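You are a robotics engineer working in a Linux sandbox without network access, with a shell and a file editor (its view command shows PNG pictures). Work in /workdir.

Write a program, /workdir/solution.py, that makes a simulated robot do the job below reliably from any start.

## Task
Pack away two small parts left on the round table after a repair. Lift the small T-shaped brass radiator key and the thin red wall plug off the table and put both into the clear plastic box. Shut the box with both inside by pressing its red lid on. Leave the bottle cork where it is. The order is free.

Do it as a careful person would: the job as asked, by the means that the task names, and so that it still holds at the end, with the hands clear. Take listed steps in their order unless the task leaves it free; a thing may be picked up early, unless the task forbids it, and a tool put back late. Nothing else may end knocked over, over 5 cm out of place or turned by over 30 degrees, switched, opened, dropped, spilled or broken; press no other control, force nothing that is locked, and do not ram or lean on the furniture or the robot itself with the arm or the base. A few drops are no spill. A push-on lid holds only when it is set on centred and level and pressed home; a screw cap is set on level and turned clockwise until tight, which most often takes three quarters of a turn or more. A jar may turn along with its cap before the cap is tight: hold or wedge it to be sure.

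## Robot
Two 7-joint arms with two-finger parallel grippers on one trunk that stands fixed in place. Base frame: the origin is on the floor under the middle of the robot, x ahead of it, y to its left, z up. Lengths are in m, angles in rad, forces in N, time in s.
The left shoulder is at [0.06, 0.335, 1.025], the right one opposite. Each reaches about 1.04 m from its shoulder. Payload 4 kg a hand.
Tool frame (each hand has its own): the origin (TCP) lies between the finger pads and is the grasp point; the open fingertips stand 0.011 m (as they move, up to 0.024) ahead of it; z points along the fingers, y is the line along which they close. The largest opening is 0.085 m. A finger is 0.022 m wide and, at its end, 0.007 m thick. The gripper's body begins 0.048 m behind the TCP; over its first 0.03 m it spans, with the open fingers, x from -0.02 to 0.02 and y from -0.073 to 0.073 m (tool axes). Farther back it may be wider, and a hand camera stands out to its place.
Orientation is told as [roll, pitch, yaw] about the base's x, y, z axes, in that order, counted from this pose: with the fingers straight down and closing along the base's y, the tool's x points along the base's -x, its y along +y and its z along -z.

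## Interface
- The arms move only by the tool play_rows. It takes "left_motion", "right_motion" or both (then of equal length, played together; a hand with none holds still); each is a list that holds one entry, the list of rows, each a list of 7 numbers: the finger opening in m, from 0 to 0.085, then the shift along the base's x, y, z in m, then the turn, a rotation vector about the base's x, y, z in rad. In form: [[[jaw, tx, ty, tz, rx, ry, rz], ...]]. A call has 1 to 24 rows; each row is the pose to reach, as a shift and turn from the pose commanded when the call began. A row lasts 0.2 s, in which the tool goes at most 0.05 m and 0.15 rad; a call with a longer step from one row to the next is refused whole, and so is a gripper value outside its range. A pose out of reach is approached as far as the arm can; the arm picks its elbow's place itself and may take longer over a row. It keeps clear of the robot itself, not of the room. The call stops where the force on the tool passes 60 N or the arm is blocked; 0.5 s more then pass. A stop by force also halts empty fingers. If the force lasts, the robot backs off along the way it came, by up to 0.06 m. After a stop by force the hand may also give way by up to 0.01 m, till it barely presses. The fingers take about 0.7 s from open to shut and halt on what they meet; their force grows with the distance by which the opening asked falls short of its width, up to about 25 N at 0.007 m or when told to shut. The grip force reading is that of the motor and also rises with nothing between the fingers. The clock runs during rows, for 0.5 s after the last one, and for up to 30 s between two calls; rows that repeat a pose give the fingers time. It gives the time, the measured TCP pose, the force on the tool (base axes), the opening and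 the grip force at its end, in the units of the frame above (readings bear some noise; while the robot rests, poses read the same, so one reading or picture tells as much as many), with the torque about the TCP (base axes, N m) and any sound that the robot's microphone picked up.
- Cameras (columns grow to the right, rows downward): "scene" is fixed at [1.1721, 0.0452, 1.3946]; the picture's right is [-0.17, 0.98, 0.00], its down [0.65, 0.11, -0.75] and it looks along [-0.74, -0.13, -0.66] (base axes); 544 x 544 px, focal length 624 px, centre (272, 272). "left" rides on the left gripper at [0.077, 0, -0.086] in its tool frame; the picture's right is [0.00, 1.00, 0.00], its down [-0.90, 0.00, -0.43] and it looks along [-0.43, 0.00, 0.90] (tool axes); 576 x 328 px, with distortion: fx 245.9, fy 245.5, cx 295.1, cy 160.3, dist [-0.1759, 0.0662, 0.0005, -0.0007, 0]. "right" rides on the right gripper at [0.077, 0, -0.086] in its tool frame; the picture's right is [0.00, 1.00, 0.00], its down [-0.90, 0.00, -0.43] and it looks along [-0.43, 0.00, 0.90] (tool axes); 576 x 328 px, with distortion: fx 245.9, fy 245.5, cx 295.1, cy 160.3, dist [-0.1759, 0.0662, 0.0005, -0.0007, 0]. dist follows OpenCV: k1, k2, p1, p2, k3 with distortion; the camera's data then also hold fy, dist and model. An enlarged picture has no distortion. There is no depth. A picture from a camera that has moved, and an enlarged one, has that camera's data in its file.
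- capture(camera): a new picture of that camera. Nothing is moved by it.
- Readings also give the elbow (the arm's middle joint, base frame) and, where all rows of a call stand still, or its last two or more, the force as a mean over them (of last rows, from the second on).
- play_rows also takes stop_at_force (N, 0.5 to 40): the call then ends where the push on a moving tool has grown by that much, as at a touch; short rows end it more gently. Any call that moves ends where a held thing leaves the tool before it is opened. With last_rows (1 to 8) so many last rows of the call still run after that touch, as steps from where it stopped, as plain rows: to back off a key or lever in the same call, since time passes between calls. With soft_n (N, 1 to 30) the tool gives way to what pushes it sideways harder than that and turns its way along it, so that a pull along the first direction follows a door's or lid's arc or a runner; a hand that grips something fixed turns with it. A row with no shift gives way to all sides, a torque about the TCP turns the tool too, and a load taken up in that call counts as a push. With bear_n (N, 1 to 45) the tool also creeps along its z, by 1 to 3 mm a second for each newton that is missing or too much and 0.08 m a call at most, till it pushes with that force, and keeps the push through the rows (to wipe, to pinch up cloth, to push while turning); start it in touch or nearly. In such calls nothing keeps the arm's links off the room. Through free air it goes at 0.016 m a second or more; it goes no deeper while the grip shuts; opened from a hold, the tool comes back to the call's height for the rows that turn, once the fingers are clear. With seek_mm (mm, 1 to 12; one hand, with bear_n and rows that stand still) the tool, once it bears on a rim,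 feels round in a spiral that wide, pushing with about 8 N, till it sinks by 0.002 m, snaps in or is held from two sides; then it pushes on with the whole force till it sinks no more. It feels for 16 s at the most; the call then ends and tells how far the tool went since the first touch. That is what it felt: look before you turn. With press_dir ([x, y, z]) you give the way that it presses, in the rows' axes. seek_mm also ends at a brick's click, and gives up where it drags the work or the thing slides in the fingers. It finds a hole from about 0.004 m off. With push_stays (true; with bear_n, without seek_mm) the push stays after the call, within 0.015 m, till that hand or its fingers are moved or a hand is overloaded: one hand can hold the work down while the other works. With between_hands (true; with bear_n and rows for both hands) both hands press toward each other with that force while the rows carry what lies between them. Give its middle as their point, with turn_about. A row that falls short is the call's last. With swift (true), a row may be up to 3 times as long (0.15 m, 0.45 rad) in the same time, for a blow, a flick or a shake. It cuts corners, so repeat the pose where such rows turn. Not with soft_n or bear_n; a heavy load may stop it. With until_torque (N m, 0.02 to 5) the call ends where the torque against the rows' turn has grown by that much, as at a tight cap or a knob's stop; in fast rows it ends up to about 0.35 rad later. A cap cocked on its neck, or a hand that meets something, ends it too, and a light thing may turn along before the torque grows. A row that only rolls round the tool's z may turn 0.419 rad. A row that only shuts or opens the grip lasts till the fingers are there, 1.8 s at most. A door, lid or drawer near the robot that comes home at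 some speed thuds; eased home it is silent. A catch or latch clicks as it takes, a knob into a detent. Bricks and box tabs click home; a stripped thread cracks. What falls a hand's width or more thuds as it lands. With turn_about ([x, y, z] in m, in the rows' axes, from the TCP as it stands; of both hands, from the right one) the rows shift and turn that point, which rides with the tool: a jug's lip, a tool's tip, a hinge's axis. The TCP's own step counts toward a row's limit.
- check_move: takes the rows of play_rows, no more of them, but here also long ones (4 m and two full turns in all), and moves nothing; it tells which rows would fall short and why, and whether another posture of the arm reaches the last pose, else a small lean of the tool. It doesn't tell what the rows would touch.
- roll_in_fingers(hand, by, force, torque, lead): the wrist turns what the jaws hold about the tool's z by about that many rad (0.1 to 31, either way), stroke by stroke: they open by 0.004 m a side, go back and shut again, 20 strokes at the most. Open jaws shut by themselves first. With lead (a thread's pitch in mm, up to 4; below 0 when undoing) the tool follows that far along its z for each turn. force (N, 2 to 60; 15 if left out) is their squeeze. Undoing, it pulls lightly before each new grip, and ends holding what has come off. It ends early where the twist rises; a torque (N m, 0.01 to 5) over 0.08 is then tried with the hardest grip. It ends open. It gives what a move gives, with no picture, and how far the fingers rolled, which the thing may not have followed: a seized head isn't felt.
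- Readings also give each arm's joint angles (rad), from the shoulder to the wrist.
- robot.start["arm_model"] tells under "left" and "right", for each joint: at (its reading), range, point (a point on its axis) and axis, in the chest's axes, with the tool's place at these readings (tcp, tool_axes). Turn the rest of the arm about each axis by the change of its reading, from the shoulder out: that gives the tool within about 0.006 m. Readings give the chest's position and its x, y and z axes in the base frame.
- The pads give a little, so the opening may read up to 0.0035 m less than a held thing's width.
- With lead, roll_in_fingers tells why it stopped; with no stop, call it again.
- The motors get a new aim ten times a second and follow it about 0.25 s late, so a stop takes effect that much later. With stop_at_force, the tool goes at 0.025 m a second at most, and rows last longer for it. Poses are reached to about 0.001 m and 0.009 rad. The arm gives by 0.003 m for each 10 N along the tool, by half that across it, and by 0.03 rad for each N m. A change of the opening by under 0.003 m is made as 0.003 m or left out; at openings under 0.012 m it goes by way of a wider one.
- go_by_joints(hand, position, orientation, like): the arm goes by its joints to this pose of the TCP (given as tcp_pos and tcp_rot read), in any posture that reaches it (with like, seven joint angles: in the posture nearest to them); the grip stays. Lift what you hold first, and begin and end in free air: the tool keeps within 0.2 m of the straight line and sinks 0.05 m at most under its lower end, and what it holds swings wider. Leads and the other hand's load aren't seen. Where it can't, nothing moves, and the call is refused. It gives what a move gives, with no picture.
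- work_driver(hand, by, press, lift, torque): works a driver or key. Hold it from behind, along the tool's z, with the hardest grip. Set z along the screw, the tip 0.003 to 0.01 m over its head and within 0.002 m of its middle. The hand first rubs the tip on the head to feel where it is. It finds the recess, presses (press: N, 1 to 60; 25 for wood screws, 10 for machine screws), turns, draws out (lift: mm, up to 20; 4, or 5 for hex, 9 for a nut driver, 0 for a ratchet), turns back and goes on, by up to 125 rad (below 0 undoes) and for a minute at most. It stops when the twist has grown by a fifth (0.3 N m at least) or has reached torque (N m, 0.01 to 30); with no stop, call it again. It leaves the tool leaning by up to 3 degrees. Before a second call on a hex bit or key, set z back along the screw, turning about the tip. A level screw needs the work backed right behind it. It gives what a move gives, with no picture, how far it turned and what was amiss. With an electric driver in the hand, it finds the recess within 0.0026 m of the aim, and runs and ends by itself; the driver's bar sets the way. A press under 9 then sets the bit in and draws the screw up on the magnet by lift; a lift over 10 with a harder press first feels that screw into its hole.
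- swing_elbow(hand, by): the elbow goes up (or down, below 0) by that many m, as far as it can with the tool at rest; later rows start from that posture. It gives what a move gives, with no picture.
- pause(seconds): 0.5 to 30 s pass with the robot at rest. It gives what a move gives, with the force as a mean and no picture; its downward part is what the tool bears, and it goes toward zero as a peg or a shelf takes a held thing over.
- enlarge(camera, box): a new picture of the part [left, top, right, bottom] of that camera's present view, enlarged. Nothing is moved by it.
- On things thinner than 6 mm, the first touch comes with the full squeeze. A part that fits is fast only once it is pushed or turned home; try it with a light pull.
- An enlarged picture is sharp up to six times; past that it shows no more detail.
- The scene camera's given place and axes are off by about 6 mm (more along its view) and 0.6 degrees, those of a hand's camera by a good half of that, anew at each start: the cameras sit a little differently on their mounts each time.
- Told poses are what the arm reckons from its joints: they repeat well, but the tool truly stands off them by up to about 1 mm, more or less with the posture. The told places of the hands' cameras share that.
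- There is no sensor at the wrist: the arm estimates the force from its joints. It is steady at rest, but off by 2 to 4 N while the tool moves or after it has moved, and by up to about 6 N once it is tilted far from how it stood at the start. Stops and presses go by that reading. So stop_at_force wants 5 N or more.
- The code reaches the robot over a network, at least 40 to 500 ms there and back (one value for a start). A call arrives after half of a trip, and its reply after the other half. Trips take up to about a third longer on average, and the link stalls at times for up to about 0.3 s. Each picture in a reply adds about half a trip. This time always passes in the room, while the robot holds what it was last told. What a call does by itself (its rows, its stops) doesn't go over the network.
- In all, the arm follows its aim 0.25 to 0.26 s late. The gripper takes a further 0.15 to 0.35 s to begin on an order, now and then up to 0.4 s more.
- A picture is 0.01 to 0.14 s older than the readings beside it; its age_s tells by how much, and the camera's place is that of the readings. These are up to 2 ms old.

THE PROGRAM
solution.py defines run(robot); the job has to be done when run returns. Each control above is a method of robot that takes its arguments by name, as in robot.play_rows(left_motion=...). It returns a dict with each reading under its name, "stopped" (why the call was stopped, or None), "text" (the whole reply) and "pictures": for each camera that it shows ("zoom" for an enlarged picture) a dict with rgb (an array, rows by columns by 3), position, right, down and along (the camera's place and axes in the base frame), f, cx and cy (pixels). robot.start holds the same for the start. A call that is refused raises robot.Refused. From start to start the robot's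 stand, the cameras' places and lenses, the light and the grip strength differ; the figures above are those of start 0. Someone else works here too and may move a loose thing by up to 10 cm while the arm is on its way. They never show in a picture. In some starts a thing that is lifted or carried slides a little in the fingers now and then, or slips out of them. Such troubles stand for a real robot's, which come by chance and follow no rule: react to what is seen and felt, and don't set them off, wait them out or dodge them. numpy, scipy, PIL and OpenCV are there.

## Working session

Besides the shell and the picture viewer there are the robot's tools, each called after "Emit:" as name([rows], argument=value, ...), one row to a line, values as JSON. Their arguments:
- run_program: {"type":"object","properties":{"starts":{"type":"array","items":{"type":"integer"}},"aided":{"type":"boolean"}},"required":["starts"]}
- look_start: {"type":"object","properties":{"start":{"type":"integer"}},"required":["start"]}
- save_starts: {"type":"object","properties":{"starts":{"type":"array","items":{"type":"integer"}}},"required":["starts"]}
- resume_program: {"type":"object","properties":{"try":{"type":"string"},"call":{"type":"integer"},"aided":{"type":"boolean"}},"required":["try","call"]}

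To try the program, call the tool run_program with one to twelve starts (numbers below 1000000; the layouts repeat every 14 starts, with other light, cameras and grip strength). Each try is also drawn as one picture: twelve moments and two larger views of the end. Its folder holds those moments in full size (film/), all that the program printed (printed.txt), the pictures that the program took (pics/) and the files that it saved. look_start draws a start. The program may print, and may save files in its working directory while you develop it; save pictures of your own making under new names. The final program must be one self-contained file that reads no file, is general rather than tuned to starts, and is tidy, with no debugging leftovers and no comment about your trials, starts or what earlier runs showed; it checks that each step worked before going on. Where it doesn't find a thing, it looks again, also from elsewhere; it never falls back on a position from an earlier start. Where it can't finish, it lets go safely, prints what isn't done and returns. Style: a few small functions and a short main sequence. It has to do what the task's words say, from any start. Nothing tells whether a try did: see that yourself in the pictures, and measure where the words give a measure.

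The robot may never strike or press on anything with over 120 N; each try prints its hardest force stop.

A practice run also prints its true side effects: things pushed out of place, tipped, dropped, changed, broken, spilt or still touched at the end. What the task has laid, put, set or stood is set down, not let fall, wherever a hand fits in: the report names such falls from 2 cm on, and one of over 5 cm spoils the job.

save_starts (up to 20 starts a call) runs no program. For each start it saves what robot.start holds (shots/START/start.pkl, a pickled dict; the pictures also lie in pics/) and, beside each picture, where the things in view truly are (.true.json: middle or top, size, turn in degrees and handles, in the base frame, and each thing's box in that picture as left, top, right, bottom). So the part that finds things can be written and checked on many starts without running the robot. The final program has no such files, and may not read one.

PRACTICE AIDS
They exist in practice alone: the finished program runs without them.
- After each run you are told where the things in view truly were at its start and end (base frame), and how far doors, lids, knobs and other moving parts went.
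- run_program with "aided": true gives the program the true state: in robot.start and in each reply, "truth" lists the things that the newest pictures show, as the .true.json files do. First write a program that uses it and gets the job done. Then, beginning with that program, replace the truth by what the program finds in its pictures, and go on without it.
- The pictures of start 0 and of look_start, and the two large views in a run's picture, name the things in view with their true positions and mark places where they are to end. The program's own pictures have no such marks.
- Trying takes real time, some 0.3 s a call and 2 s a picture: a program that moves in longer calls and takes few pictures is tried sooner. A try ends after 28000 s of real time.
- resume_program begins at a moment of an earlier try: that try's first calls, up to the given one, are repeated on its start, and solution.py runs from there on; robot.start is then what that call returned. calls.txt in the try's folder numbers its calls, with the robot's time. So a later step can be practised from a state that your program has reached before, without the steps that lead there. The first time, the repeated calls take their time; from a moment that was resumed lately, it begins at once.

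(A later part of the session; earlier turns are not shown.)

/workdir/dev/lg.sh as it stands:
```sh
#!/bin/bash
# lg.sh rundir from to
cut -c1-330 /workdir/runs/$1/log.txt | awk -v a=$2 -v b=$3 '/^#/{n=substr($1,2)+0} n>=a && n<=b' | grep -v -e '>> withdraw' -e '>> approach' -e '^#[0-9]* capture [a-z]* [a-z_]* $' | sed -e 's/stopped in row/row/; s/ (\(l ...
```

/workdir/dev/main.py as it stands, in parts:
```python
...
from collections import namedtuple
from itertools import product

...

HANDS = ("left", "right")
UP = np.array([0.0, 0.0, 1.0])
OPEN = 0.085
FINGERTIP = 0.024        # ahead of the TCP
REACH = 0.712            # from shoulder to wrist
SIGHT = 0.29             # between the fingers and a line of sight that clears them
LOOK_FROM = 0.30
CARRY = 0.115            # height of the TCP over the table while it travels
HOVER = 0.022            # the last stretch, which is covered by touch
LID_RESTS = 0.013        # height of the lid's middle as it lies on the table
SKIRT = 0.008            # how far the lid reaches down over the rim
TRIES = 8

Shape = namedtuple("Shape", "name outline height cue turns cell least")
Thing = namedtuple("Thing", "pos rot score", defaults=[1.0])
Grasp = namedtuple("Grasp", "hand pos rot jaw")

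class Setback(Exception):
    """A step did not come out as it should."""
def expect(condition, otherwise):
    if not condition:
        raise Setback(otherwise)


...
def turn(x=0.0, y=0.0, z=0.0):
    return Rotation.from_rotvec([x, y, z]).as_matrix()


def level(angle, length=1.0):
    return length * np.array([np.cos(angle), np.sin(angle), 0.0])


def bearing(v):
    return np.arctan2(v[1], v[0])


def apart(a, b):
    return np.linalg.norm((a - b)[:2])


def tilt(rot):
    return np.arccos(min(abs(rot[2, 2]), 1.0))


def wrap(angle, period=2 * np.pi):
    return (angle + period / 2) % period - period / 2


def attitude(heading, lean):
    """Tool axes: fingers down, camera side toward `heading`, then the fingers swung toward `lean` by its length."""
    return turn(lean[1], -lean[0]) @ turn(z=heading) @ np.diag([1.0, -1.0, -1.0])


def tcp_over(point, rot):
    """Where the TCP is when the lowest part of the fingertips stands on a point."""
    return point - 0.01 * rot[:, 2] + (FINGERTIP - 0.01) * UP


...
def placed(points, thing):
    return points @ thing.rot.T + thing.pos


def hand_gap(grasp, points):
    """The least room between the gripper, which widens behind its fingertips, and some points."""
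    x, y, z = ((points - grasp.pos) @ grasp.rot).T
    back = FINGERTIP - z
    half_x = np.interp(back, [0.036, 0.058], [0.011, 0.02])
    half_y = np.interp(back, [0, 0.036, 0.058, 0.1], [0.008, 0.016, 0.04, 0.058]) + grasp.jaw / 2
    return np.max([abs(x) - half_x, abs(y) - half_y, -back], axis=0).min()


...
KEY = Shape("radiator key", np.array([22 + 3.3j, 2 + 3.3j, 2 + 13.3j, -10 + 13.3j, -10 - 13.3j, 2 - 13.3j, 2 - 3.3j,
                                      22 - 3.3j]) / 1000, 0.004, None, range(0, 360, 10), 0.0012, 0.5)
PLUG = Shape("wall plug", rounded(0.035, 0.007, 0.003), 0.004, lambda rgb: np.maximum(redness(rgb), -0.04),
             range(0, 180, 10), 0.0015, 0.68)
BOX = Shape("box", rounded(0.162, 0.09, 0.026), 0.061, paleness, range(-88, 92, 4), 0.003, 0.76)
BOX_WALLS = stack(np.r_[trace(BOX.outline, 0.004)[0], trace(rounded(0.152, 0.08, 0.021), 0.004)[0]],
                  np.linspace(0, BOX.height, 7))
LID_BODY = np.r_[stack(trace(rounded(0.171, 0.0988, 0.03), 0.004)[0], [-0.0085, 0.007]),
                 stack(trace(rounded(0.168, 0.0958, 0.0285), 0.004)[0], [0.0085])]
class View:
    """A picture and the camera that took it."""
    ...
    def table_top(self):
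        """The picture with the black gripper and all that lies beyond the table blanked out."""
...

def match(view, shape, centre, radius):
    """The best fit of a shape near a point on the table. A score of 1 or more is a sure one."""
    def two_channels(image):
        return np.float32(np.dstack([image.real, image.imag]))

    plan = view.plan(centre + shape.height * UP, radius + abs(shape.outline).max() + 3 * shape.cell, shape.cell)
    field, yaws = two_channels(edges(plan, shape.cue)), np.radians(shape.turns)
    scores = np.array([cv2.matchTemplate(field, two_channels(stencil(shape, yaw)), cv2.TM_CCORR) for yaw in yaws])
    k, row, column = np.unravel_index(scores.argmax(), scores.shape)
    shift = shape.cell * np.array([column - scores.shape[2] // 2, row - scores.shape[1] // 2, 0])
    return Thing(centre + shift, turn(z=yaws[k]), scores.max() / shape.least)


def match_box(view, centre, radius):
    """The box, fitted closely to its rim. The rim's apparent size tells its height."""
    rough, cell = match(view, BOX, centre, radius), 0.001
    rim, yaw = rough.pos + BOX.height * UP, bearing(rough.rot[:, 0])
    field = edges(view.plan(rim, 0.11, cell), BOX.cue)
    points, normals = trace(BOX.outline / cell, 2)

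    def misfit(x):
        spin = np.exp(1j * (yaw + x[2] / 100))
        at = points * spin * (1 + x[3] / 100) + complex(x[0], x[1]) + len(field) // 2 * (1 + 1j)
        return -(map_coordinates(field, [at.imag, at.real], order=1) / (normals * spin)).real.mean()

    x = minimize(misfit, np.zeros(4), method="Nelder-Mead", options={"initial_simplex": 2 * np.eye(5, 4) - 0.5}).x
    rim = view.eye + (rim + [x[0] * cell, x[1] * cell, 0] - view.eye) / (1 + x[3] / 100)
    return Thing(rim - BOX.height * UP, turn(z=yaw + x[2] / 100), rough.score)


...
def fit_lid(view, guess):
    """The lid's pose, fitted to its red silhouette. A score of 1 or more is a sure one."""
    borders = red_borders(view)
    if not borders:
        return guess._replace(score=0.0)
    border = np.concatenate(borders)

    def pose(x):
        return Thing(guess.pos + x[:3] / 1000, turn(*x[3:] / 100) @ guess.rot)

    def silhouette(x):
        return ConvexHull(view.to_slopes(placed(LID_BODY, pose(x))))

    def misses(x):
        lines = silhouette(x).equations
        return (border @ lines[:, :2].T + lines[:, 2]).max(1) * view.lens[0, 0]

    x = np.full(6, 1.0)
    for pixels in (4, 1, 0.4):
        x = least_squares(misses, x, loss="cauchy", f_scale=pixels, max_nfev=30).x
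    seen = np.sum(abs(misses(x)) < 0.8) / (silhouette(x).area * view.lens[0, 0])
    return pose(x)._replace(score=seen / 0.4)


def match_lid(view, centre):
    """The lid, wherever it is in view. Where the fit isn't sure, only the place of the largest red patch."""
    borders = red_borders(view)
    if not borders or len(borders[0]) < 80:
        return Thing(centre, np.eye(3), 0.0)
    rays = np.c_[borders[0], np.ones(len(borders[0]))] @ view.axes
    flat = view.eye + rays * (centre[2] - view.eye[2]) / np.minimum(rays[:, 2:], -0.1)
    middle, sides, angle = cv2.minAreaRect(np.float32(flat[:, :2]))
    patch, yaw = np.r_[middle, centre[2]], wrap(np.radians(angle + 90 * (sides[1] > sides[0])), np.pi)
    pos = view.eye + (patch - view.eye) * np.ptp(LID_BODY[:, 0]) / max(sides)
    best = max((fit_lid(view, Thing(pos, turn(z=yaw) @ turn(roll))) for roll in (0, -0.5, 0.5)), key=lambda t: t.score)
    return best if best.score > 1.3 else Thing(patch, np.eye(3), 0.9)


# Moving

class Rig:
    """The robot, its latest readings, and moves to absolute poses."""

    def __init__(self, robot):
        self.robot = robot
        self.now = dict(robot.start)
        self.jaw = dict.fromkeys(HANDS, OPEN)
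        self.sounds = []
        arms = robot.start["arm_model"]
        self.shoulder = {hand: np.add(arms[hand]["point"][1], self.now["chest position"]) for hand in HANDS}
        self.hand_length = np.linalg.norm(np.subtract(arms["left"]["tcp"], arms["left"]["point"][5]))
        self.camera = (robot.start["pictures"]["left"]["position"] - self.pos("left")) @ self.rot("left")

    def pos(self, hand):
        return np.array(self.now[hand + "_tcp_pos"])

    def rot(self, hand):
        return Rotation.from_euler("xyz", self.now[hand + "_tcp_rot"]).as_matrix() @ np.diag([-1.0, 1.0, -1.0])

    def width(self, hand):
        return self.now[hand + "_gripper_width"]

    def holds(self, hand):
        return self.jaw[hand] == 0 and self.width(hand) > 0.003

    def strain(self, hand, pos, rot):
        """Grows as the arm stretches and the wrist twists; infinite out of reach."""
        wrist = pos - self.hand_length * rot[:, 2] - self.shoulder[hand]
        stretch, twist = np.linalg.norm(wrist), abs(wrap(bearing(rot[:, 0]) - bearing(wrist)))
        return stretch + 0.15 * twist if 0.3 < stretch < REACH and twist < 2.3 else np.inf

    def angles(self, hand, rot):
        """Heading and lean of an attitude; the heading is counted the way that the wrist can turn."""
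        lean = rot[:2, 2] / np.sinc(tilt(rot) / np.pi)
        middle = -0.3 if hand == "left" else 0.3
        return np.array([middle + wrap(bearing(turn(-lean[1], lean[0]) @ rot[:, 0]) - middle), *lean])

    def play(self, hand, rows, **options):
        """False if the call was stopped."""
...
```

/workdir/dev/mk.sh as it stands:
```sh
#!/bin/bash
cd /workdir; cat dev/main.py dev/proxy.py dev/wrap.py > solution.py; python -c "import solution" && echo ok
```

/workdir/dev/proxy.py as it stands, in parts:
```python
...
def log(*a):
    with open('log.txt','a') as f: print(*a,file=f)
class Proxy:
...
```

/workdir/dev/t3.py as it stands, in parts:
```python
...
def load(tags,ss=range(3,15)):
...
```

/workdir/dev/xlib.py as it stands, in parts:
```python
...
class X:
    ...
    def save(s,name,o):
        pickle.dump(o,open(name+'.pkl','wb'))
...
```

```bash
cd /workdir && cp dev/main.py dev/main_v1.py && python - <<'EOF'
src=open('dev/main.py').read()
head=src[:src.index('# Moving')]
head=head.replace('''HANDS = ("left", "right")
''','').replace('''SKIRT = 0.008            # how far the lid reaches down over the rim
TRIES = 8
''','''TRIES = 10

# The lid's way onto the rim: its leading corner's offset from its seat in mm (outward along the box, outward
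# across it, up), then its roll and pitch about that corner. The corner is hooked over the rim and draws the box
# snugly into it, and it keeps drawing while first the long side and then the rest of the lid come down.
SEATING = np.array([[5, 5, 24, 0.13, 0.065], [5, 5, 2, 0.13, 0.065], [-4, -4, 2, 0.13, 0.065],
                    [-8, -7, 2, 0.13, 0], [-8, -11, 2, 0, 0], [-8, -12, -6, 0, 0]])
''').replace('namedtuple("Grasp", "hand pos rot jaw")','namedtuple("Grasp", "pos rot jaw")')
head=head.replace('''def hand_gap(''','''def relative(thing, frame):
    """A thing's pose in the axes of another."""
    return Thing((thing.pos - frame.pos) @ frame.rot, frame.rot.T @ thing.rot)


def carrying(in_hand, goal):
    """The pose of the tool that brings a held thing to a goal."""
    rot = goal.rot @ in_hand.rot.T
    return goal.pos - rot @ in_hand.pos, rot


def hand_gap(''')
head=head.replace('''def match(view, shape, centre, radius):''','''def match(shape, view, centre, radius=0.33):''')
head=head.replace('''def match_box(view, centre, radius):
    """The box, fitted closely to its rim. The rim's apparent size tells its height."""
    rough, cell = match(view, BOX, centre, radius), 0.001
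    rim, yaw = rough.pos + BOX.height * UP, bearing(rough.rot[:, 0])
''','''def match_box(view, centre):
    """The box, fitted closely to its rim. The rim's apparent size tells its height."""
    rough = max((match(BOX, view, centre + rise * UP) for rise in (-0.014, 0, 0.014)), key=lambda t: t.score)
    rim, yaw, cell = rough.pos + BOX.height * UP, bearing(rough.rot[:, 0]), 0.001
''')
head=head.replace('score=seen / 0.4)','score=seen / 0.3)').replace('best.score > 1.3 else','best.score > 1.6 else')
head=head.replace('from itertools import product','from functools import partial\nfrom itertools import product')
head=head.rstrip()+'''


LOCATE = {"lid": match_lid, BOX.name: match_box, KEY.name: partial(match, KEY), PLUG.name: partial(match, PLUG)}


'''
tail='''# Moving

class Arm:
    """An arm with its gripper and camera. Its moves go to absolute poses."""

    def __init__(self, robot, side):
        self.robot, self.side, self.jaw, self.snapped = robot, side, OPEN, False
        self.read(robot.start)
        model = robot.start["arm_model"][side]
        self.shoulder = np.add(model["point"][1], robot.start["chest position"])
        self.hand_length = np.linalg.norm(np.subtract(model["tcp"], model["point"][5]))
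        self.camera = (robot.start["pictures"][side]["position"] - self.pos) @ self.rot

    def read(self, reply):
        self.pos = np.array(reply[f"{self.side}_tcp_pos"])
        self.rot = Rotation.from_euler("xyz", reply[f"{self.side}_tcp_rot"]).as_matrix() @ attitude(np.pi, (0, 0))
        self.width = reply[f"{self.side}_gripper_width"]
        self.holds = self.jaw == 0 and self.width > 0.003

    def strain(self, pos, rot):
        """Grows as the arm stretches and the wrist twists; infinite out of reach."""
        wrist = pos - self.hand_length * rot[:, 2] - self.shoulder
        stretch, twist = np.linalg.norm(wrist), abs(wrap(bearing(rot[:, 0]) - bearing(wrist)))
        return stretch + 0.15 * twist if 0.3 < stretch < REACH and twist < 2.3 else np.inf

    def angles(self, rot):
        """Heading and lean of an attitude; the heading is counted the way that the wrist can turn."""
        lean = rot[:2, 2] / np.sinc(tilt(rot) / np.pi)
        middle = -0.3 * np.sign(self.shoulder[1])
        return np.array([middle + wrap(bearing(turn(-lean[1], lean[0]) @ rot[:, 0]) - middle), *lean])

    def follow(self, poses, **options):
        """Plays a row for each pose. False if the call was stopped."""
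        rows = [[self.jaw, *(pos - self.pos).tolist(), *Rotation.from_matrix(rot @ self.rot.T).as_rotvec().tolist()]
                for pos, rot in poses]
        reply = self.robot.play_rows(**{f"{self.side}_motion": [rows]}, **options)
        self.read(reply)
        self.snapped |= any(line.startswith("heard") and "snap" in line for line in reply["text"].splitlines())
        return not reply["stopped"]

    def move(self, pos, rot, step=0.04, **options):
        """Goes straight to a pose. False if it was stopped."""
        first, last = np.r_[self.pos, self.angles(self.rot)], np.r_[pos, self.angles(rot)]
        swing = abs(last[3] - first[3]) + np.linalg.norm(last[4:] - first[4:])
        count = int(max(np.linalg.norm(pos - self.pos) / step, swing / 0.12)) + 1
        way = np.linspace(first, last, count + 1)[1:25]
        if not self.follow([(p[:3], attitude(p[3], p[4:])) for p in way], **options):
            return False
        fell_short = np.linalg.norm(self.pos - way[-1, :3]) > 0.02
        return count <= 24 or fell_short or self.move(pos, rot, step, **options)

    def touch(self, pos, rot):
        """Moves gently toward a pose. True if something was met on the way."""
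        return not self.move(pos, rot, step=0.004, stop_at_force=6)

    def rise_to(self, height, step=0.02):
        for _ in range(3):
            if self.pos[2] < height - 0.005:
                self.move(np.r_[self.pos[:2], height], self.rot, step)

    def grip(self, jaw):
        self.jaw = float(min(jaw, OPEN))
        self.follow([(self.pos, self.rot)] * 2)

    def release(self):
        """Eases off what the fingers stand on, lets go, and rises out of touch."""
        self.move(self.pos + 0.002 * UP, self.rot)
        self.grip(self.width + 0.01)
        self.rise_to(self.pos[2] + 0.02, step=0.005)

    def park(self):
        pos = self.shoulder + [0.4, 0, 0]
        if np.linalg.norm(self.pos - pos) > 0.02:
            self.move(pos, attitude(0, (0.5, 0)))


# The job

class Job:
    """The steps of the job, and where the things were last seen. A step sees and acts with one and the same hand,
    so that the errors of its camera's mount cancel."""

    def __init__(self, robot):
        self.robot = robot
        self.arms = Arm(robot, "left"), Arm(robot, "right")
        self.arm = self.arms[0]
        self.table = min(arm.pos[2] for arm in self.arms) - 0.2
        self.last_seen = {}
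        self.box = self.box_home = self.box_in_scene = self.lid = self.lid_home = self.way_back = None

    def on_table(self, point):
        return np.r_[point[:2], self.table]

    def view(self, camera):
        return View(self.robot.capture(camera=camera)["pictures"][camera])

    def clues(self, name):
        """Where to look for a thing: where it was last seen, where the scene camera suggests, then all over."""
        if name in self.last_seen:
            yield self.last_seen[name]
        spots = list(product((0.62, 0.8, 0.44), (0.0, -0.27, 0.27)))
        yield LOCATE[name](self.view("scene"), self.on_table(spots[0])).pos
        yield from spots

    def take_arm_for(self, name):
        """Takes the arm that is nearer to a thing and the box, and parks the other."""
        side = 2 * next(self.clues(name))[1] + (self.box.pos[1] if self.box else 0)
        self.arm, other = self.arms if side > 0 else self.arms[::-1]
        other.park()

    def look(self, point, slant, heading):
        """The hand's view of a point on the table, slanted along a heading and as much outward as reach demands."""
        outward = bearing(point - self.arm.shoulder)
        heading = outward if heading is None else heading
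        sight = self.arm.camera + LOOK_FROM * turn(y=-SIGHT)[:, 2]
        for more in np.arange(0, 0.75 - slant, 0.05):
            rot = attitude(heading, level(heading, SIGHT + slant) + level(outward, more))
            if self.arm.strain(point - rot @ sight, rot) < np.inf:
                self.arm.jaw = OPEN
                self.arm.move(point - rot @ sight, rot)
                return self.view(self.arm.side)
        return None

    def find(self, name, slant=0.0, heading=None):
        """Follows the clues until a thing shows clearly in the middle of the hand's view."""
        for spot in map(self.on_table, self.clues(name)):
            for _ in range(3):
                view = self.look(spot, slant, heading)
                thing = view and LOCATE[name](view, spot)
                if not thing or thing.score < 0.8:
                    break
                if apart(thing.pos, spot) > 0.05:
                    spot = self.on_table(thing.pos)
                elif thing.score < 1:
                    break
                else:
                    self.last_seen[name] = thing.pos
                    return thing
        raise Setback(f"the {name} is not to be seen")

    def find_box(self, slant=0.0, heading=None):
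        box = self.find(BOX.name, slant, heading)
        if not self.box or apart(box.pos, self.box.pos) > 0.035:
            self.box_home = box.pos
        self.box, self.table = box, box.pos[2]
        self.box_in_scene = match(BOX, self.view("scene"), box.pos, 0.025)

    def check_box_stayed(self):
        now = match(BOX, self.view("scene"), self.box.pos, 0.13)
        allowed = 0.008 if self.box_in_scene.score > 1 else 0.03
        expect(now.score < 1 or apart(now.pos, self.box_in_scene.pos) < allowed, "the box has moved")

    def choose(self, options, obstacles):
        """Of (grasp, drawback) pairs, the grasp that is within reach, has room and costs least."""
        def cost(option):
            grasp, drawback = option
            strain = max(self.arm.strain(grasp.pos + rise * UP, grasp.rot) for rise in (0, 0.09))
            return drawback + strain + 200 * max(0.009 - hand_gap(grasp, obstacles), 0)

        best = min(options, key=cost)
        expect(cost(best) < np.inf, "it is out of reach")
        return best[0]

    def go(self, pos, rot, **options):
        held = self.arm.holds
        free = self.arm.move(pos, rot, **options)
        expect(self.arm.holds or not held, "it has slipped out of the fingers")
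        expect(free, "the hand has met something")

    def hover(self, grasp):
        height = max(self.table + CARRY, grasp.pos[2] + 0.033)
        self.arm.rise_to(height)
        self.go(np.r_[grasp.pos[:2], height], grasp.rot, step=0.03)

    def lower(self, grasp):
        self.go(grasp.pos + HOVER * UP, grasp.rot, step=0.02, stop_at_force=10)

    def approach(self, grasp):
        """Brings empty fingers to just above a grasp and gives their camera's view from there."""
        self.arm.jaw = grasp.jaw
        self.hover(grasp)
        self.lower(grasp)
        return self.view(self.arm.side)

    def land(self, grasp):
        expect(self.arm.touch(grasp.pos - HOVER * UP, grasp.rot), "nothing was felt")

    def seize(self, grasp):
        self.land(grasp)
        self.arm.grip(0)
        self.way_back = grasp
        expect(not self.arm.snapped, "the lid has snapped on")
        self.arm.rise_to(self.arm.pos[2] + 0.02, step=0.005)
        self.arm.rise_to(self.table + CARRY)
        expect(self.arm.holds, "the fingers are empty")

    def withdraw(self):
        """Sets what is still held back on the table and lifts the hand clear."""
        if self.arm.holds:
            if not self.arm.snapped:
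                pos, rot, _ = self.way_back
                self.arm.rise_to(self.table + CARRY + 0.015)
                self.arm.move(np.r_[pos[:2], self.arm.pos[2]], rot, step=0.03)
                self.arm.touch(pos - HOVER * UP, rot)
            self.arm.release()
        self.arm.rise_to(self.table + CARRY + 0.015)

    def survey(self):
        """Finds the lid, whose known size tells the height of the table, and the box."""
        for arm in self.arms:
            arm.park()
        self.take_arm_for("lid")
        self.lid = self.lid_home = self.find("lid", slant=0.35)
        self.table = self.lid.pos[2] - LID_RESTS
        self.find_box()
        return True

    def part_grasps(self, shape, part):
        """Pinches across a part's long axis or, less gladly, along it."""
        for quarter, lean, sideways in product(range(4), np.arange(-0.4, 0.75, 0.1), (0, -0.15, 0.15)):
            heading = bearing(part.rot[:, 0]) + quarter * np.pi / 2
            rot = attitude(heading, level(heading, lean) + level(heading + np.pi / 2, sideways))
            jaw = 2 * abs((shape.outline / 1j ** quarter).imag).max() + 0.023
            yield Grasp(tcp_over(part.pos, rot), rot, jaw), abs(lean) + 2 * abs(sideways) + 0.6 * (quarter % 2)

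    def box_places(self, end):
        """Poses that hold a part on the box's floor, the fingers closing along its length, best toward one end."""
        along, outward = self.box.rot[:, 0], bearing(self.box.pos - self.arm.shoulder)
        for side, lean, shift in product((-1, 1), np.arange(0, 0.75, 0.05), np.arange(-0.05, 0.051, 0.005)):
            rot = attitude(bearing(along) + side * np.pi / 2, level(outward, lean))
            pos = tcp_over(self.box.pos + shift * along + 0.004 * UP, rot)
            yield Grasp(pos, rot, self.arm.width + 0.01), 2 * lean - 25 * end * shift

    def pack(self, shape, end):
        """One go at a part. True once it is seen to lie in the box."""
        self.take_arm_for(shape.name)
        self.find_box()
        part = self.find(shape.name)
        if np.all(abs(relative(part, self.box).pos[:2]) < [0.071, 0.035]):
            return True
        walls = placed(BOX_WALLS, self.box)
        grasp = self.choose(self.part_grasps(shape, part), np.r_[walls, placed(LID_BODY, self.lid)])
        close = match(shape, self.approach(grasp), part.pos, 0.012)
        expect(close.score > 0.9, f"the {shape.name} is no longer under the fingers")
        self.seize(grasp._replace(pos=grasp.pos + close.pos - part.pos))
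        place = self.choose(self.box_places(end), walls)
        self.hover(place)
        self.check_box_stayed()
        self.lower(place)
        self.land(place)
        expect(self.arm.holds, "it has slipped out of the fingers")
        self.arm.release()
        self.last_seen[shape.name] = self.box.pos
        return False

    def lid_is_lying(self):
        return self.lid.pos[2] < self.table + BOX.height - 0.024 and tilt(self.lid.rot) < 0.15

    def lid_is_seated(self):
        sunk = self.seat().pos[2] - self.lid.pos[2]
        return -0.0023 < sunk < 0.0045 and tilt(self.lid.rot) < 0.07

    def seat(self):
        """Where the lid sits on the box, by the shorter turn."""
        flip = np.pi * (self.lid.rot[:, 0] @ self.box.rot[:, 0] < 0)
        return Thing(np.r_[self.box.pos[:2], self.lid_home.pos[2] - LID_RESTS + BOX.height], self.box.rot @ turn(z=flip))

    def lid_grasps(self):
        """Pinches on the raised rim of a long side that the arm can also take to the box."""
        seat = self.seat()
        for side, heading, lean in product((-1, 1), (0, np.pi), np.arange(0.3, 0.75, 0.05)):
            rot = attitude(heading, level(heading, lean))
            pos = tcp_over(np.array([-0.005 * np.cos(heading), 0.042 * side, 0.005]), rot)
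            strain = self.arm.strain(placed(pos, seat) + 0.04 * UP, seat.rot @ rot)
            yield Grasp(placed(pos, self.lid), self.lid.rot @ rot, 0.03), 3 * abs(lean - 0.45) + strain

    def approach_lid(self, grasp):
        """Comes over a grasp on the lid, sees the lid from close by, and gives the grasp as it should be now."""
        lid = fit_lid(self.approach(grasp), self.lid)
        expect(lid.score > 1 and apart(lid.pos, self.lid.pos) < 0.008, "the lid is no longer under the fingers")
        in_hand, self.lid = relative(self.lid, grasp), lid
        return Grasp(*carrying(in_hand, lid), grasp.jaw)

    def see_held_lid(self, in_hand):
        """How the lid lies in the tool's axes now, given how it lay before."""
        expect(self.arm.holds, "it has slipped out of the fingers")
        self.lid = fit_lid(self.view(self.arm.side), Thing(placed(in_hand.pos, self.arm), self.arm.rot @ in_hand.rot))
        expect(self.lid.score > 1, "the lid is not clearly seen")
        in_hand = relative(self.lid, self.arm)
        self.way_back = Grasp(*carrying(in_hand, self.lid_home), 0)
        return in_hand

    def pick_up_lid(self):
        """Lifts the lid off the table. Gives how it lies in the hand and its leading corner: tab end, pinched side."""
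        lying = self.lid_is_lying()
        grasp = self.choose(self.lid_grasps(), placed(BOX_WALLS, self.box))
        if lying:
            rot = carrying(relative(self.lid, grasp), self.seat())[1]
            self.find_box(tilt(rot) - SIGHT, self.arm.angles(rot)[0])
        grasp = self.approach_lid(grasp)
        if lying:
            self.lid_home = self.lid
        corner = np.sign([self.lid.rot[2, 0], relative(grasp, self.lid).pos[1], 1])
        self.seize(grasp)
        in_hand = self.see_held_lid(relative(self.lid, grasp))
        expect(lying, "the lid lay askew and goes back on the table first")
        return in_hand, corner

    def hook_on(self, in_hand, corner):
        """Takes the held lid along SEATING."""
        def pose(key):
            pivot, lean = corner * [0.075, 0.038, 0], turn(-corner[1] * key[3], corner[0] * key[4])
            middle = corner * key[:3] / 1000 + pivot - lean @ pivot
            return carrying(in_hand, Thing(placed(middle, seat), seat.rot @ lean))

        seat = self.seat()
        self.go(*pose(SEATING[0]), step=0.01, stop_at_force=10)
        for first, last in zip(SEATING, SEATING[1:]):
            if not self.arm.follow(map(pose, np.linspace(first, last, 8)[1:]), stop_at_force=9):
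                break

    def put_lid_on(self):
        in_hand, corner = self.pick_up_lid()
        self.check_box_stayed()
        self.hover(Grasp(*carrying(in_hand, self.seat()), 0))
        self.last_seen["lid"] = self.box.pos
        in_hand = self.see_held_lid(in_hand)
        self.hook_on(in_hand, corner)
        self.see_held_lid(in_hand)
        expect(self.arm.snapped or self.lid_is_seated(), "the lid did not go over the rim")
        drift = (self.lid.pos - self.box_home) * [1, 1, 0]
        self.arm.move(self.arm.pos - drift + 0.002 * UP, self.arm.rot, step=0.003)
        self.arm.release()

    def press(self):
        """Presses the middle of the seated lid, harder each time, until it snaps."""
        outward = bearing(self.lid.pos - self.arm.shoulder)
        rots = [attitude(outward, level(outward, lean)) for lean in np.arange(0, 0.75, 0.05)]
        options = [(Grasp(self.lid.pos + 0.005 * UP - FINGERTIP * rot[:, 2], rot, 0), 2 * tilt(rot)) for rot in rots]
        grasp = self.approach_lid(self.choose(options, self.box.pos[None]))
        self.land(grasp)
        touched = self.arm.pos
        for force in (20, 32, 45):
            if not self.arm.snapped:
                self.arm.follow([(self.arm.pos, self.arm.rot)] * 10, bear_n=force, press_dir=[0, 0, -1])
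        self.arm.rise_to(touched[2] + 0.05)

    def shut(self):
        """One go at the lid. True once it has snapped and is seen on the box."""
        self.lid = self.find("lid", slant=0.35)
        if self.lid_is_lying():
            self.lid_home, self.arm.snapped = self.lid, False
        if self.arm.snapped:
            return True
        if self.lid_is_seated():
            self.press()
        else:
            self.put_lid_on()
        return False

    def persist(self, step, *args):
        """Repeats a step, each time from a fresh look, until it sees its work done."""
        for _ in range(TRIES):
            try:
                if step(*args):
                    return True
            except (Setback, self.robot.Refused) as reason:
                print(f"Trying again: {reason}.")
            self.withdraw()
        return False


def run(robot):
    job = Job(robot)
    undone = [KEY.name, PLUG.name]
    if job.persist(job.survey):
        undone = [shape.name for shape, end in ((KEY, -1), (PLUG, 1)) if not job.persist(job.pack, shape, end)]
    if not undone:
        job.take_arm_for("lid")
    shut = not undone and job.persist(job.shut)
    for arm in job.arms:
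        arm.park()
    for name in undone:
        print(f"Not done: the {name} is not in the box.")
    print("Both parts are in the box and its lid is on." if shut else "Not done: the box is not shut.")
'''
open('dev/main.py','w').write(head+tail)
EOF
cat > dev/wrap.py <<'EOF'

_run = run
def run(robot):
    P = Proxy(robot)
    def d(t): return f"{np.round(t.pos*1e3,1)} {np.round(np.degrees(Rotation.from_matrix(t.rot).as_euler('xyz')),1)} s{t.score:.2f}"
    for name in ('survey','find','check_box_stayed','pack','seize','withdraw','see_held_lid','hook_on','put_lid_on','press','approach_lid'):
        def deco(f, name=name):
            def g(self, *a, **k):
                old = P.tag; P.tag = name + (a[0].split()[-1] if name=='find' else '')
                if name not in ('find','see_held_lid','approach_lid','check_box_stayed'): log('>>', name)
                try:
                    r = f(self, *a, **k)
                except Exception as e:
                    log('!!', name, repr(e)); raise
                finally:
                    P.tag = old
                if name == 'find': log('   found', a[0], d(r))
                if name in ('approach_lid','see_held_lid'): log('   '+name, d(self.lid), 'dz %.1f' % ((self.lid.pos[2]-self.lid_home.pos[2])*1e3))
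                return r
            return g
        setattr(Job, name, deco(getattr(Job, name)))
    if 'inject' in globals(): inject(P)
    _run(P)
EOF
dev/mk.sh; ls shots | tr '\n' ' '
cat > dev/t8.py <<'EOF'
exec(open('dev/main.py').read())
import pickle,json,glob,time,sys
np.set_printoptions(precision=0,suppress=True,linewidth=200)
for s in sorted(int(f.split('/')[1]) for f in glob.glob('shots/*/start.pkl')):
    o=pickle.load(open(f'shots/{s}/start.pkl','rb')); v=View(o['pictures']['scene'])
    b=np.array([[0.75,-0.002],[0.70,0.048],[0.75,0.098]][s%14%3])
    t0=time.time(); l=match_lid(v,np.array([0.62,0,0.87]))
    out=f"{s} lid {(l.pos-np.r_[b+[.019,-.218],.763])*1e3} {l.score:.2f} {time.time()-t0:.1f}s"
    for n,off in (('box',(0,0)),('radiator key',(-.11,.17)),('wall plug',(-.2,-.05))):
        t0=time.time(); t=LOCATE[n](v,np.array([0.62,0,0.75])); out+=f" | {(t.pos-np.r_[b+off,.75])*1e3} {t.score:.2f} {time.time()-t0:.1f}s"
    print(out)
EOF
python dev/t8.py
```

```text
ok
0 1 10 11 12 13 14 15 16 17 18 19 2 3 4 5 6 7 8 9 0 lid [-3.  4. -3.] 2.50 0.2s | [0. 6. 1.] 1.28 0.7s | [-8.  7.  0.] 1.39 0.9s | [-2.  7.  0.] 1.28 0.2s
1 lid [ 45.   2. 107.] 0.90 0.4s | [10.  3. -3.] 1.28 0.6s | [5. 4. 0.] 1.23 0.9s | [14.  4.  0.] 1.31 0.2s
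2 lid [  1.  -2. -12.] 2.20 0.1s | [ 1.  1. -9.] 1.11 0.6s | [-4.  2.  0.] 1.40 0.9s | [ 233. -216.    0.] 1.18 0.2s
3 lid [12.  3.  5.] 2.50 0.2s | [7. 2. 3.] 1.30 0.7s | [-4.  4.  0.] 1.36 0.9s | [5. 1. 0.] 1.31 0.2s
4 lid [-1.  7. -5.] 1.95 0.2s | [-3. -2.  3.] 1.29 0.6s | [-11.   5.   0.] 1.23 1.0s | [-1.  1.  0.] 1.27 0.2s
5 lid [12. -5.  6.] 2.32 0.2s | [ 8. -6.  1.] 1.29 0.6s | [  0. -10.   0.] 1.42 1.0s | [ 7. -8.  0.] 1.15 0.2s
6 lid [ 14. -29. 107.] 0.90 0.2s | [-1. -4. -4.] 1.29 0.6s | [-7. -6.  0.] 1.11 1.0s | [ 4. -5.  0.] 1.28 0.2s
7 lid [-5.  1. -7.] 1.74 0.1s | [-2. -3.  2.] 1.30 0.6s | [-12.   3.   0.] 1.11 0.9s | [-3.  1.  0.] 1.24 0.2s
8 lid [ 2. -6. -5.] 2.78 0.2s | [5. 2. 1.] 1.30 0.6s | [-3. -0.  0.] 1.50 0.9s | [4. 0. 0.] 1.16 0.2s
9 lid [ 1. -1. -5.] 2.78 0.2s | [5. 0. 9.] 1.29 0.6s | [-9.  2.  0.] 1.65 1.0s | [-1.  1.  0.] 1.24 0.2s
10 lid [-4. -3. -8.] 1.76 0.2s | [ 3. -4. -0.] 1.28 0.6s | [-4. -2.  0.] 1.32 0.9s | [ 2. -1.  0.] 1.30 0.2s
11 lid [  1.   4. -10.] 1.71 0.2s | [ 4. -8. -0.] 1.29 0.5s | [132. -60.   0.] 0.83 0.9s | [ 7. -6.  0.] 1.30 0.2s
12 lid [-31.  29. 107.] 0.90 0.2s | [-45.  50.   0.] 1.29 0.7s | [-54.  55.   0.] 1.17 0.9s | [-44.  52.   0.] 1.27 0.2s
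13 lid [53. 61. -3.] 1.79 0.1s | [61. 44. 13.] 1.27 0.7s | [46. 69.  0.] 1.28 0.9s | [53. 62.  0.] 1.22 0.2s
14 lid [ 24. -30. 107.] 0.90 0.3s | [ 10. -12.  15.] 1.27 0.7s | [-6. 12.  0.] 1.14 1.0s | [-1.  6.  0.] 1.29 0.2s
15 lid [11. 11. -0.] 2.23 0.2s | [ 8. 10. -1.] 1.29 0.7s | [0. 9. 0.] 1.36 0.9s | [11. 11.  0.] 1.19 0.2s
16 lid [-2.  6. -6.] 2.37 0.2s | [5. 9. 5.] 1.27 0.6s | [-10.  10.   0.] 1.44 0.8s | [-2.  9.  0.] 1.27 0.2s
17 lid [-7.  9. -9.] 1.71 0.2s | [1. 4. 5.] 1.30 0.5s | [-10.  12.   0.] 1.06 0.9s | [-2.  8.  0.] 1.29 0.2s
18 lid [-3.  6. -6.] 2.07 0.1s | [2. 3. 6.] 1.29 0.6s | [-10.  10.   0.] 0.98 0.9s | [-1.  7.  0.] 1.29 0.2s
19 lid [ 7. -8.  2.] 2.92 0.2s | [ 7. -5.  3.] 1.30 0.6s | [ 0. -6.  0.] 1.54 0.9s | [ 7. -6.  0.] 1.26 0.2s
```

Emit:
run_program(starts=[0,1,2,3,4,5,6,7,8,9,10,11], aided=true)

```text
start 0: the program ran to its end; ended at 169 s after 111 calls; force stops 0; side effects: none; picture: runs/015_start0/film.png
truly, at the start (base frame, m): radiator key middle [0.64, 0.168, 0.754], turned 0.0 degrees; food box middle [0.75, -0.002, 0.78], turned 0.0 degrees; wall plug middle [0.55, -0.052, 0.753], turned 0.0 degrees
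truly, at the end (base frame, m): radiator key middle [0.77, -0.003, 0.758], turned -88.0 degrees; food box middle [0.749, 0.003, 0.78], turned 0.0 degrees; wall plug middle [0.805, 0.001, 0.757], turned 98.0 degrees; cork middle [0.8, 0.198, 0.764], turned 0.0 degrees
Both parts are in the box and its lid is on.

start 1: the program ran to its end; ended at 197 s after 112 calls; force stops 0; side effects: none; picture: runs/015_start1/film.png
truly, at the start (base frame, m): radiator key middle [0.59, 0.218, 0.754], turned 0.0 degrees; food box middle [0.7, 0.048, 0.78], turned 0.0 degrees; wall plug middle [0.5, -0.002, 0.753], turned 0.0 degrees
truly, at the end (base frame, m): radiator key middle [0.694, 0.04, 0.758], turned -89.0 degrees; food box middle [0.7, 0.047, 0.78], turned 0.0 degrees; wall plug middle [0.724, 0.045, 0.757], turned -90.0 degrees; cork middle [0.75, 0.248, 0.764], turned 0.0 degrees; lid middle [0.7, 0.047, 0.809], turned 0.0 degrees
Both parts are in the box and its lid is on.

start 2: the program ran to its end; ended at 166 s after 109 calls; force stops 0; side effects: none; picture: runs/015_start2/film.png
truly, at the start (base frame, m): radiator key middle [0.64, 0.268, 0.754], turned 0.0 degrees; food box middle [0.75, 0.098, 0.78], turned 0.0 degrees; wall plug middle [0.55, 0.048, 0.753], turned 0.0 degrees
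truly, at the end (base frame, m): radiator key middle [0.752, 0.094, 0.758], turned -90.0 degrees; food box middle [0.75, 0.101, 0.78], turned 1.0 degrees; wall plug middle [0.79, 0.101, 0.757], turned -89.0 degrees; lid middle [0.75, 0.101, 0.809], turned 1.0 degrees; cork middle [0.8, 0.298, 0.764], turned 0.0 degrees
Both parts are in the box and its lid is on.

start 3: the program ran to its end; ended at 205 s after 124 calls; force stops 0; side effects: none; picture: runs/015_start3/film.png
truly, at the start (base frame, m): radiator key middle [0.64, 0.168, 0.754], turned 0.0 degrees; food box middle [0.75, -0.002, 0.78], turned 0.0 degrees; wall plug middle [0.55, -0.052, 0.753], turned 0.0 degrees; lid middle [0.769, -0.22, 0.763], turned 0.0 degrees
truly, at the end (base frame, m): radiator key middle [0.779, -0.007, 0.758], turned -91.0 degrees; food box middle [0.751, 0.002, 0.78], turned 1.0 degrees; wall plug middle [0.808, 0.0, 0.757], turned 83.0 degrees; cork middle [0.8, 0.198, 0.764], turned 0.0 degrees
Trying again: the fingers are empty.
Both parts are in the box and its lid is on.

start 4: the program ran to its end; ended at 195 s after 111 calls; force stops 0; side effects: none; picture: runs/015_start4/film.png
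truly, at the start (base frame, m): radiator key middle [0.59, 0.218, 0.754], turned 0.0 degrees; food box middle [0.7, 0.048, 0.78], turned 0.0 degrees; wall plug middle [0.5, -0.002, 0.753], turned 0.0 degrees; lid middle [0.719, -0.17, 0.763], turned 0.0 degrees
truly, at the end (base frame, m): radiator key middle [0.7, 0.038, 0.758], turned -89.0 degrees; food box middle [0.699, 0.048, 0.78], turned 1.0 degrees; wall plug middle [0.739, 0.046, 0.757], turned -88.0 degrees; cork middle [0.75, 0.248, 0.764], turned 0.0 degrees; lid middle [0.699, 0.048, 0.809], turned 1.0 degrees
Both parts are in the box and its lid is on.

start 5: the program ran to its end; ended at 272 s after 136 calls; force stops 0; side effects: none; picture: runs/015_start5/film.png
truly, at the start (base frame, m): radiator key middle [0.64, 0.268, 0.754], turned 0.0 degrees; food box middle [0.75, 0.098, 0.78], turned 0.0 degrees; wall plug middle [0.55, 0.048, 0.753], turned 0.0 degrees; lid middle [0.769, -0.12, 0.763], turned 0.0 degrees
truly, at the end (base frame, m): radiator key middle [0.758, 0.093, 0.758], turned -89.0 degrees; food box middle [0.749, 0.1, 0.78], turned 0.0 degrees; wall plug middle [0.789, 0.1, 0.757], turned -88.0 degrees; lid middle [0.749, 0.1, 0.809], turned 0.0 degrees; cork middle [0.8, 0.298, 0.764], turned 0.0 degrees
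Trying again: the radiator key is no longer under the fingers.
Trying again: it has slipped out of the fingers.
Both parts are in the box and its lid is on.

start 6: the program ran to its end; ended at 200 s after 110 calls; force stops 0; side effects: none; picture: runs/015_start6/film.png
truly, at the start (base frame, m): radiator key middle [0.64, 0.168, 0.754], turned 0.0 degrees; food box middle [0.75, -0.002, 0.78], turned 0.0 degrees; wall plug middle [0.55, -0.052, 0.753], turned 0.0 degrees; lid middle [0.769, -0.22, 0.763], turned 0.0 degrees; cork middle [0.8, 0.198, 0.764], turned 0.0 degrees
truly, at the end (base frame, m): radiator key middle [0.771, -0.01, 0.758], turned -90.0 degrees; food box middle [0.748, 0.002, 0.78], turned 0.0 degrees; wall plug middle [0.798, 0.006, 0.757], turned 94.0 degrees
Both parts are in the box and its lid is on.

start 7: the program ran to its end; ended at 202 s after 120 calls; force stops 0; side effects: none; picture: runs/015_start7/film.png
truly, at the start (base frame, m): radiator key middle [0.59, 0.218, 0.754], turned 0.0 degrees; food box middle [0.7, 0.048, 0.78], turned 0.0 degrees; wall plug middle [0.5, -0.002, 0.753], turned 0.0 degrees; cork middle [0.75, 0.248, 0.764], turned 0.0 degrees; lid middle [0.719, -0.17, 0.763], turned 0.0 degrees
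truly, at the end (base frame, m): radiator key middle [0.709, 0.041, 0.758], turned -91.0 degrees; food box middle [0.704, 0.047, 0.78], turned 0.0 degrees; wall plug middle [0.747, 0.044, 0.757], turned -90.0 degrees; cork middle [0.75, 0.248, 0.764], turned 0.0 degrees; lid middle [0.704, 0.047, 0.809], turned 0.0 degrees
Trying again: the radiator key is no longer under the fingers.
Both parts are in the box and its lid is on.

start 8: the program ran to its end; ended at 207 s after 134 calls; force stops 0; side effects: none; picture: runs/015_start8/film.png
truly, at the start (base frame, m): radiator key middle [0.64, 0.268, 0.754], turned 0.0 degrees; food box middle [0.75, 0.098, 0.78], turned 0.0 degrees; wall plug middle [0.55, 0.048, 0.753], turned 0.0 degrees
truly, at the end (base frame, m): radiator key middle [0.76, 0.098, 0.758], turned -89.0 degrees; food box middle [0.749, 0.102, 0.78], turned 0.0 degrees; wall plug middle [0.792, 0.105, 0.757], turned -93.0 degrees; lid middle [0.749, 0.102, 0.809], turned 0.0 degrees; cork middle [0.8, 0.298, 0.764], turned 0.0 degrees
Trying again: the radiator key is no longer under the fingers.
Trying again: the fingers are empty.
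Both parts are in the box and its lid is on.

start 9: the program ran to its end; ended at 224 s after 127 calls; force stops 0; side effects: none; picture: runs/015_start9/film.png
truly, at the start (base frame, m): radiator key middle [0.64, 0.168, 0.754], turned 0.0 degrees; food box middle [0.75, -0.002, 0.78], turned 0.0 degrees; wall plug middle [0.55, -0.052, 0.753], turned 0.0 degrees
truly, at the end (base frame, m): radiator key middle [0.763, -0.011, 0.758], turned -90.0 degrees; food box middle [0.751, 0.003, 0.78], turned 0.0 degrees; wall plug middle [0.794, 0.002, 0.757], turned 88.0 degrees; cork middle [0.8, 0.198, 0.764], turned 0.0 degrees
Trying again: it has slipped out of the fingers.
Both parts are in the box and its lid is on.

start 10: the program ran to its end; ended at 180 s after 109 calls; force stops 0; side effects: none; picture: runs/015_start10/film.png
truly, at the start (base frame, m): radiator key middle [0.59, 0.218, 0.754], turned 0.0 degrees; food box middle [0.7, 0.048, 0.78], turned 0.0 degrees; wall plug middle [0.5, -0.002, 0.753], turned 0.0 degrees; cork middle [0.75, 0.248, 0.764], turned 0.0 degrees; lid middle [0.719, -0.17, 0.763], turned 0.0 degrees
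truly, at the end (base frame, m): radiator key middle [0.696, 0.049, 0.758], turned -89.0 degrees; food box middle [0.7, 0.052, 0.78], turned 0.0 degrees; wall plug middle [0.726, 0.053, 0.757], turned -91.0 degrees; cork middle [0.75, 0.248, 0.764], turned 0.0 degrees; lid middle [0.7, 0.052, 0.809], turned 0.0 degrees
Both parts are in the box and its lid is on.

start 11: the program ran to its end; ended at 220 s after 144 calls; force stops 0; side effects: none; picture: runs/015_start11/film.png
truly, at the start (base frame, m): radiator key middle [0.64, 0.268, 0.754], turned 0.0 degrees; food box middle [0.75, 0.098, 0.78], turned 0.0 degrees; wall plug middle [0.55, 0.048, 0.753], turned 0.0 degrees; cork middle [0.8, 0.298, 0.764], turned 0.0 degrees
truly, at the end (base frame, m): radiator key middle [0.64, 0.268, 0.754], turned 0.0 degrees; food box middle [0.751, 0.098, 0.78], turned 0.0 degrees; wall plug middle [0.79, 0.093, 0.757], turned -90.0 degrees; cork middle [0.8, 0.298, 0.764], turned 0.0 degrees
Trying again: the radiator key is no longer under the fingers.
Trying again: the radiator key is no longer under the fingers.
Trying again: the radiator key is no longer under the fingers.
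Trying again: the radiator key is no longer under the fingers.
Trying again: the radiator key is no longer under the fingers.
Trying again: the radiator key is no longer under the fingers.
Trying again: the radiator key is no longer under the fingers.
Trying again: the radiator key is no longer under the fingers.
Trying again: the radiator key is no longer under the fingers.
Trying again: the radiator key is no longer under the fingers.
Trying again: the wall plug is no longer under the fingers.
Not done: the radiator key is not in the box.
Not done: the box is not shut.
```

```bash
cd /workdir && dev/lg.sh 015_start11 0 42 '' | cut -c1-170; ls runs/015_start11/*.pkl | head -20 | xargs -n1 basename | tr '\n' ' '
```

```text
>> survey
#1 5.3 l [0.4627,0.3194,1.0286] [-0.26,0.293,2.395] F[-2.6,0.1,0.4] w0.0852 cork[0.8,0.298,0.764]y0t0 box[0.75,0.098,0.78]y0t0 key[0.64,0.268,0.754]y0t0 plug[0.55,0.048,0
#2 7.4 l [0.4589,0.3358,1.0245] [0.0,0.499,-3.142] F[-3.0,-0.4,0.0] w0.0852  
#3 12.8 r [0.4574,-0.2857,1.0475] [0.258,0.295,-2.395] F[1.0,1.6,1.7] w0.0852  
#4 14.7 r [0.4617,-0.3352,1.025] [0.0,0.496,-3.138] F[0.6,2.1,1.4] w0.0852  
#7 18.1 r [0.6622,-0.1501,1.0094] [0.0,0.64,-2.845] F[0.6,2.5,0.8] w0.0852 lid[0.769,-0.12,0.763]y0t3 
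   found lid [ 770.  -119.6  764.2] [-0.6 -3.2 -0. ] s2.75
#10 21.2 r [0.7109,0.0669,0.9443] [0.003,0.288,-2.585] F[0.4,-0.5,2.7] w0.0852  
   found box [752.9  98.7 749.3] [ 0.  0. -0.] s1.17
>> pack
#14 27.2 r [0.4627,-0.3351,1.0249] [-0.004,0.501,3.14] F[0.7,1.5,1.0] w0.0852  
#15 30.3 l [0.707,0.1145,0.9456] [0.0,0.292,2.813] F[-3.6,-0.5,-0.2] w0.0852  
   found box [750.3  95.4 742.5] [0.  0.  0.1] s1.18
#19 34.8 l [0.6111,0.2712,0.9361] [-0.002,0.29,3.024] F[-1.2,-0.5,-0.7] w0.0852  
   found radiator key [632.  266.4 742.5] [0. 0. 0.] s1.53
#21 38.1 l [0.6317,0.2679,0.8585] [0.0,-0.002,-3.14] F[0.1,1.4,-0.9] w0.0492  
#22 42.2 l [0.6313,0.2655,0.7881] [0.0,-0.002,-3.14] F[-1.5,1.1,1.0] w0.0492  
!! pack Setback('the radiator key is no longer under the fingers')
#24 44.0 l [0.6317,0.2653,0.8726] [0.0,0.0,-3.14] F[-2.0,0.7,-0.9] w0.0492  
>> pack
#25 45.8 l [0.7047,0.1113,0.9372] [0.0,0.283,2.81] F[-2.8,-0.6,1.3] w0.0852  
   found box [750.3  96.5 742.4] [0. 0. 0.] s1.18
#28 48.7 l [0.5824,0.2726,0.9377] [0.005,0.295,3.026] F[-2.3,-0.1,-0.8] w0.0852  
   found radiator key [633.2 266.4 742.4] [0. 0. 0.] s1.48
#30 51.3 l [0.6334,0.2653,0.8571] [-0.004,-0.002,3.136] F[-3.1,0.9,0.2] w0.0492  
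#31 54.6 l [0.6327,0.2673,0.788] [-0.003,0.0,-3.138] F[-1.6,-0.6,-1.0] w0.0492  
!! pack Setback('the radiator key is no longer under the fingers')
#33 56.5 l [0.6332,0.267,0.8733] [-0.003,0.0,-3.138] F[-0.4,-1.2,-0.9] w0.0492  
>> pack
#34 59.0 l [0.7037,0.1136,0.9374] [0.005,0.291,2.807] F[-2.7,-0.4,-0.6] w0.0852  
   found box [750.3  95.5 742.4] [0. 0. 0.] s1.18
#37 62.2 l [0.5844,0.27,0.9371] [-0.003,0.293,3.025] F[-1.4,1.6,-1.4] w0.0852  
   found radiator key [633.2 266.4 742.4] [0. 0. 0.] s1.52
#39 65.4 l [0.6335,0.2674,0.8581] [0.002,-0.002,3.138] F[-2.2,0.0,-0.2] w0.0492  
#40 68.8 l [0.6324,0.2664,0.7879] [0.002,-0.002,3.138] F[-2.5,0.1,1.6] w0.0492  
!! pack Setback('the radiator key is no longer under the fingers')
#42 71.2 l [0.6323,0.2663,0.8712] [0.002,-0.002,3.138] F[-1.7,0.5,-0.2] w0.0492  
>> pack
p005_scene_survey.pkl p006_scene_findlid.pkl p008_right_findlid.pkl p009_scene_findbox.pkl p011_right_findbox.pkl p012_scene_survey.pkl p013_scene_pack.pkl p016_left_findbox.pkl p017_scene_pack.pkl p018_scene_findkey.pkl p020_left_findkey.pkl p023_left_pack.pkl p026_left_findbox.pkl p027_scene_pack.pkl p029_left_findkey.pkl p032_left_pack.pkl p035_left_findbox.pkl p036_scene_pack.pkl p038_left_findkey.pkl p041_left_pack.pkl 
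```

```bash
cd /workdir && cat > dev/t9.py <<'EOF'
exec(open('dev/main.py').read())
import pickle,sys
from PIL import Image
ims=[]
for f in sys.argv[1:]:
    o=pickle.load(open(f,'rb')); v=View(o['pic'])
    ims.append(np.hstack([v.rgb,np.nan_to_num(v.table_top(),nan=255)]))
Image.fromarray(np.uint8(np.vstack(ims))).save('/tmp/a.png')
EOF
python dev/t9.py runs/015_start11/p020* runs/015_start11/p023*
```

```text
(no output)
```

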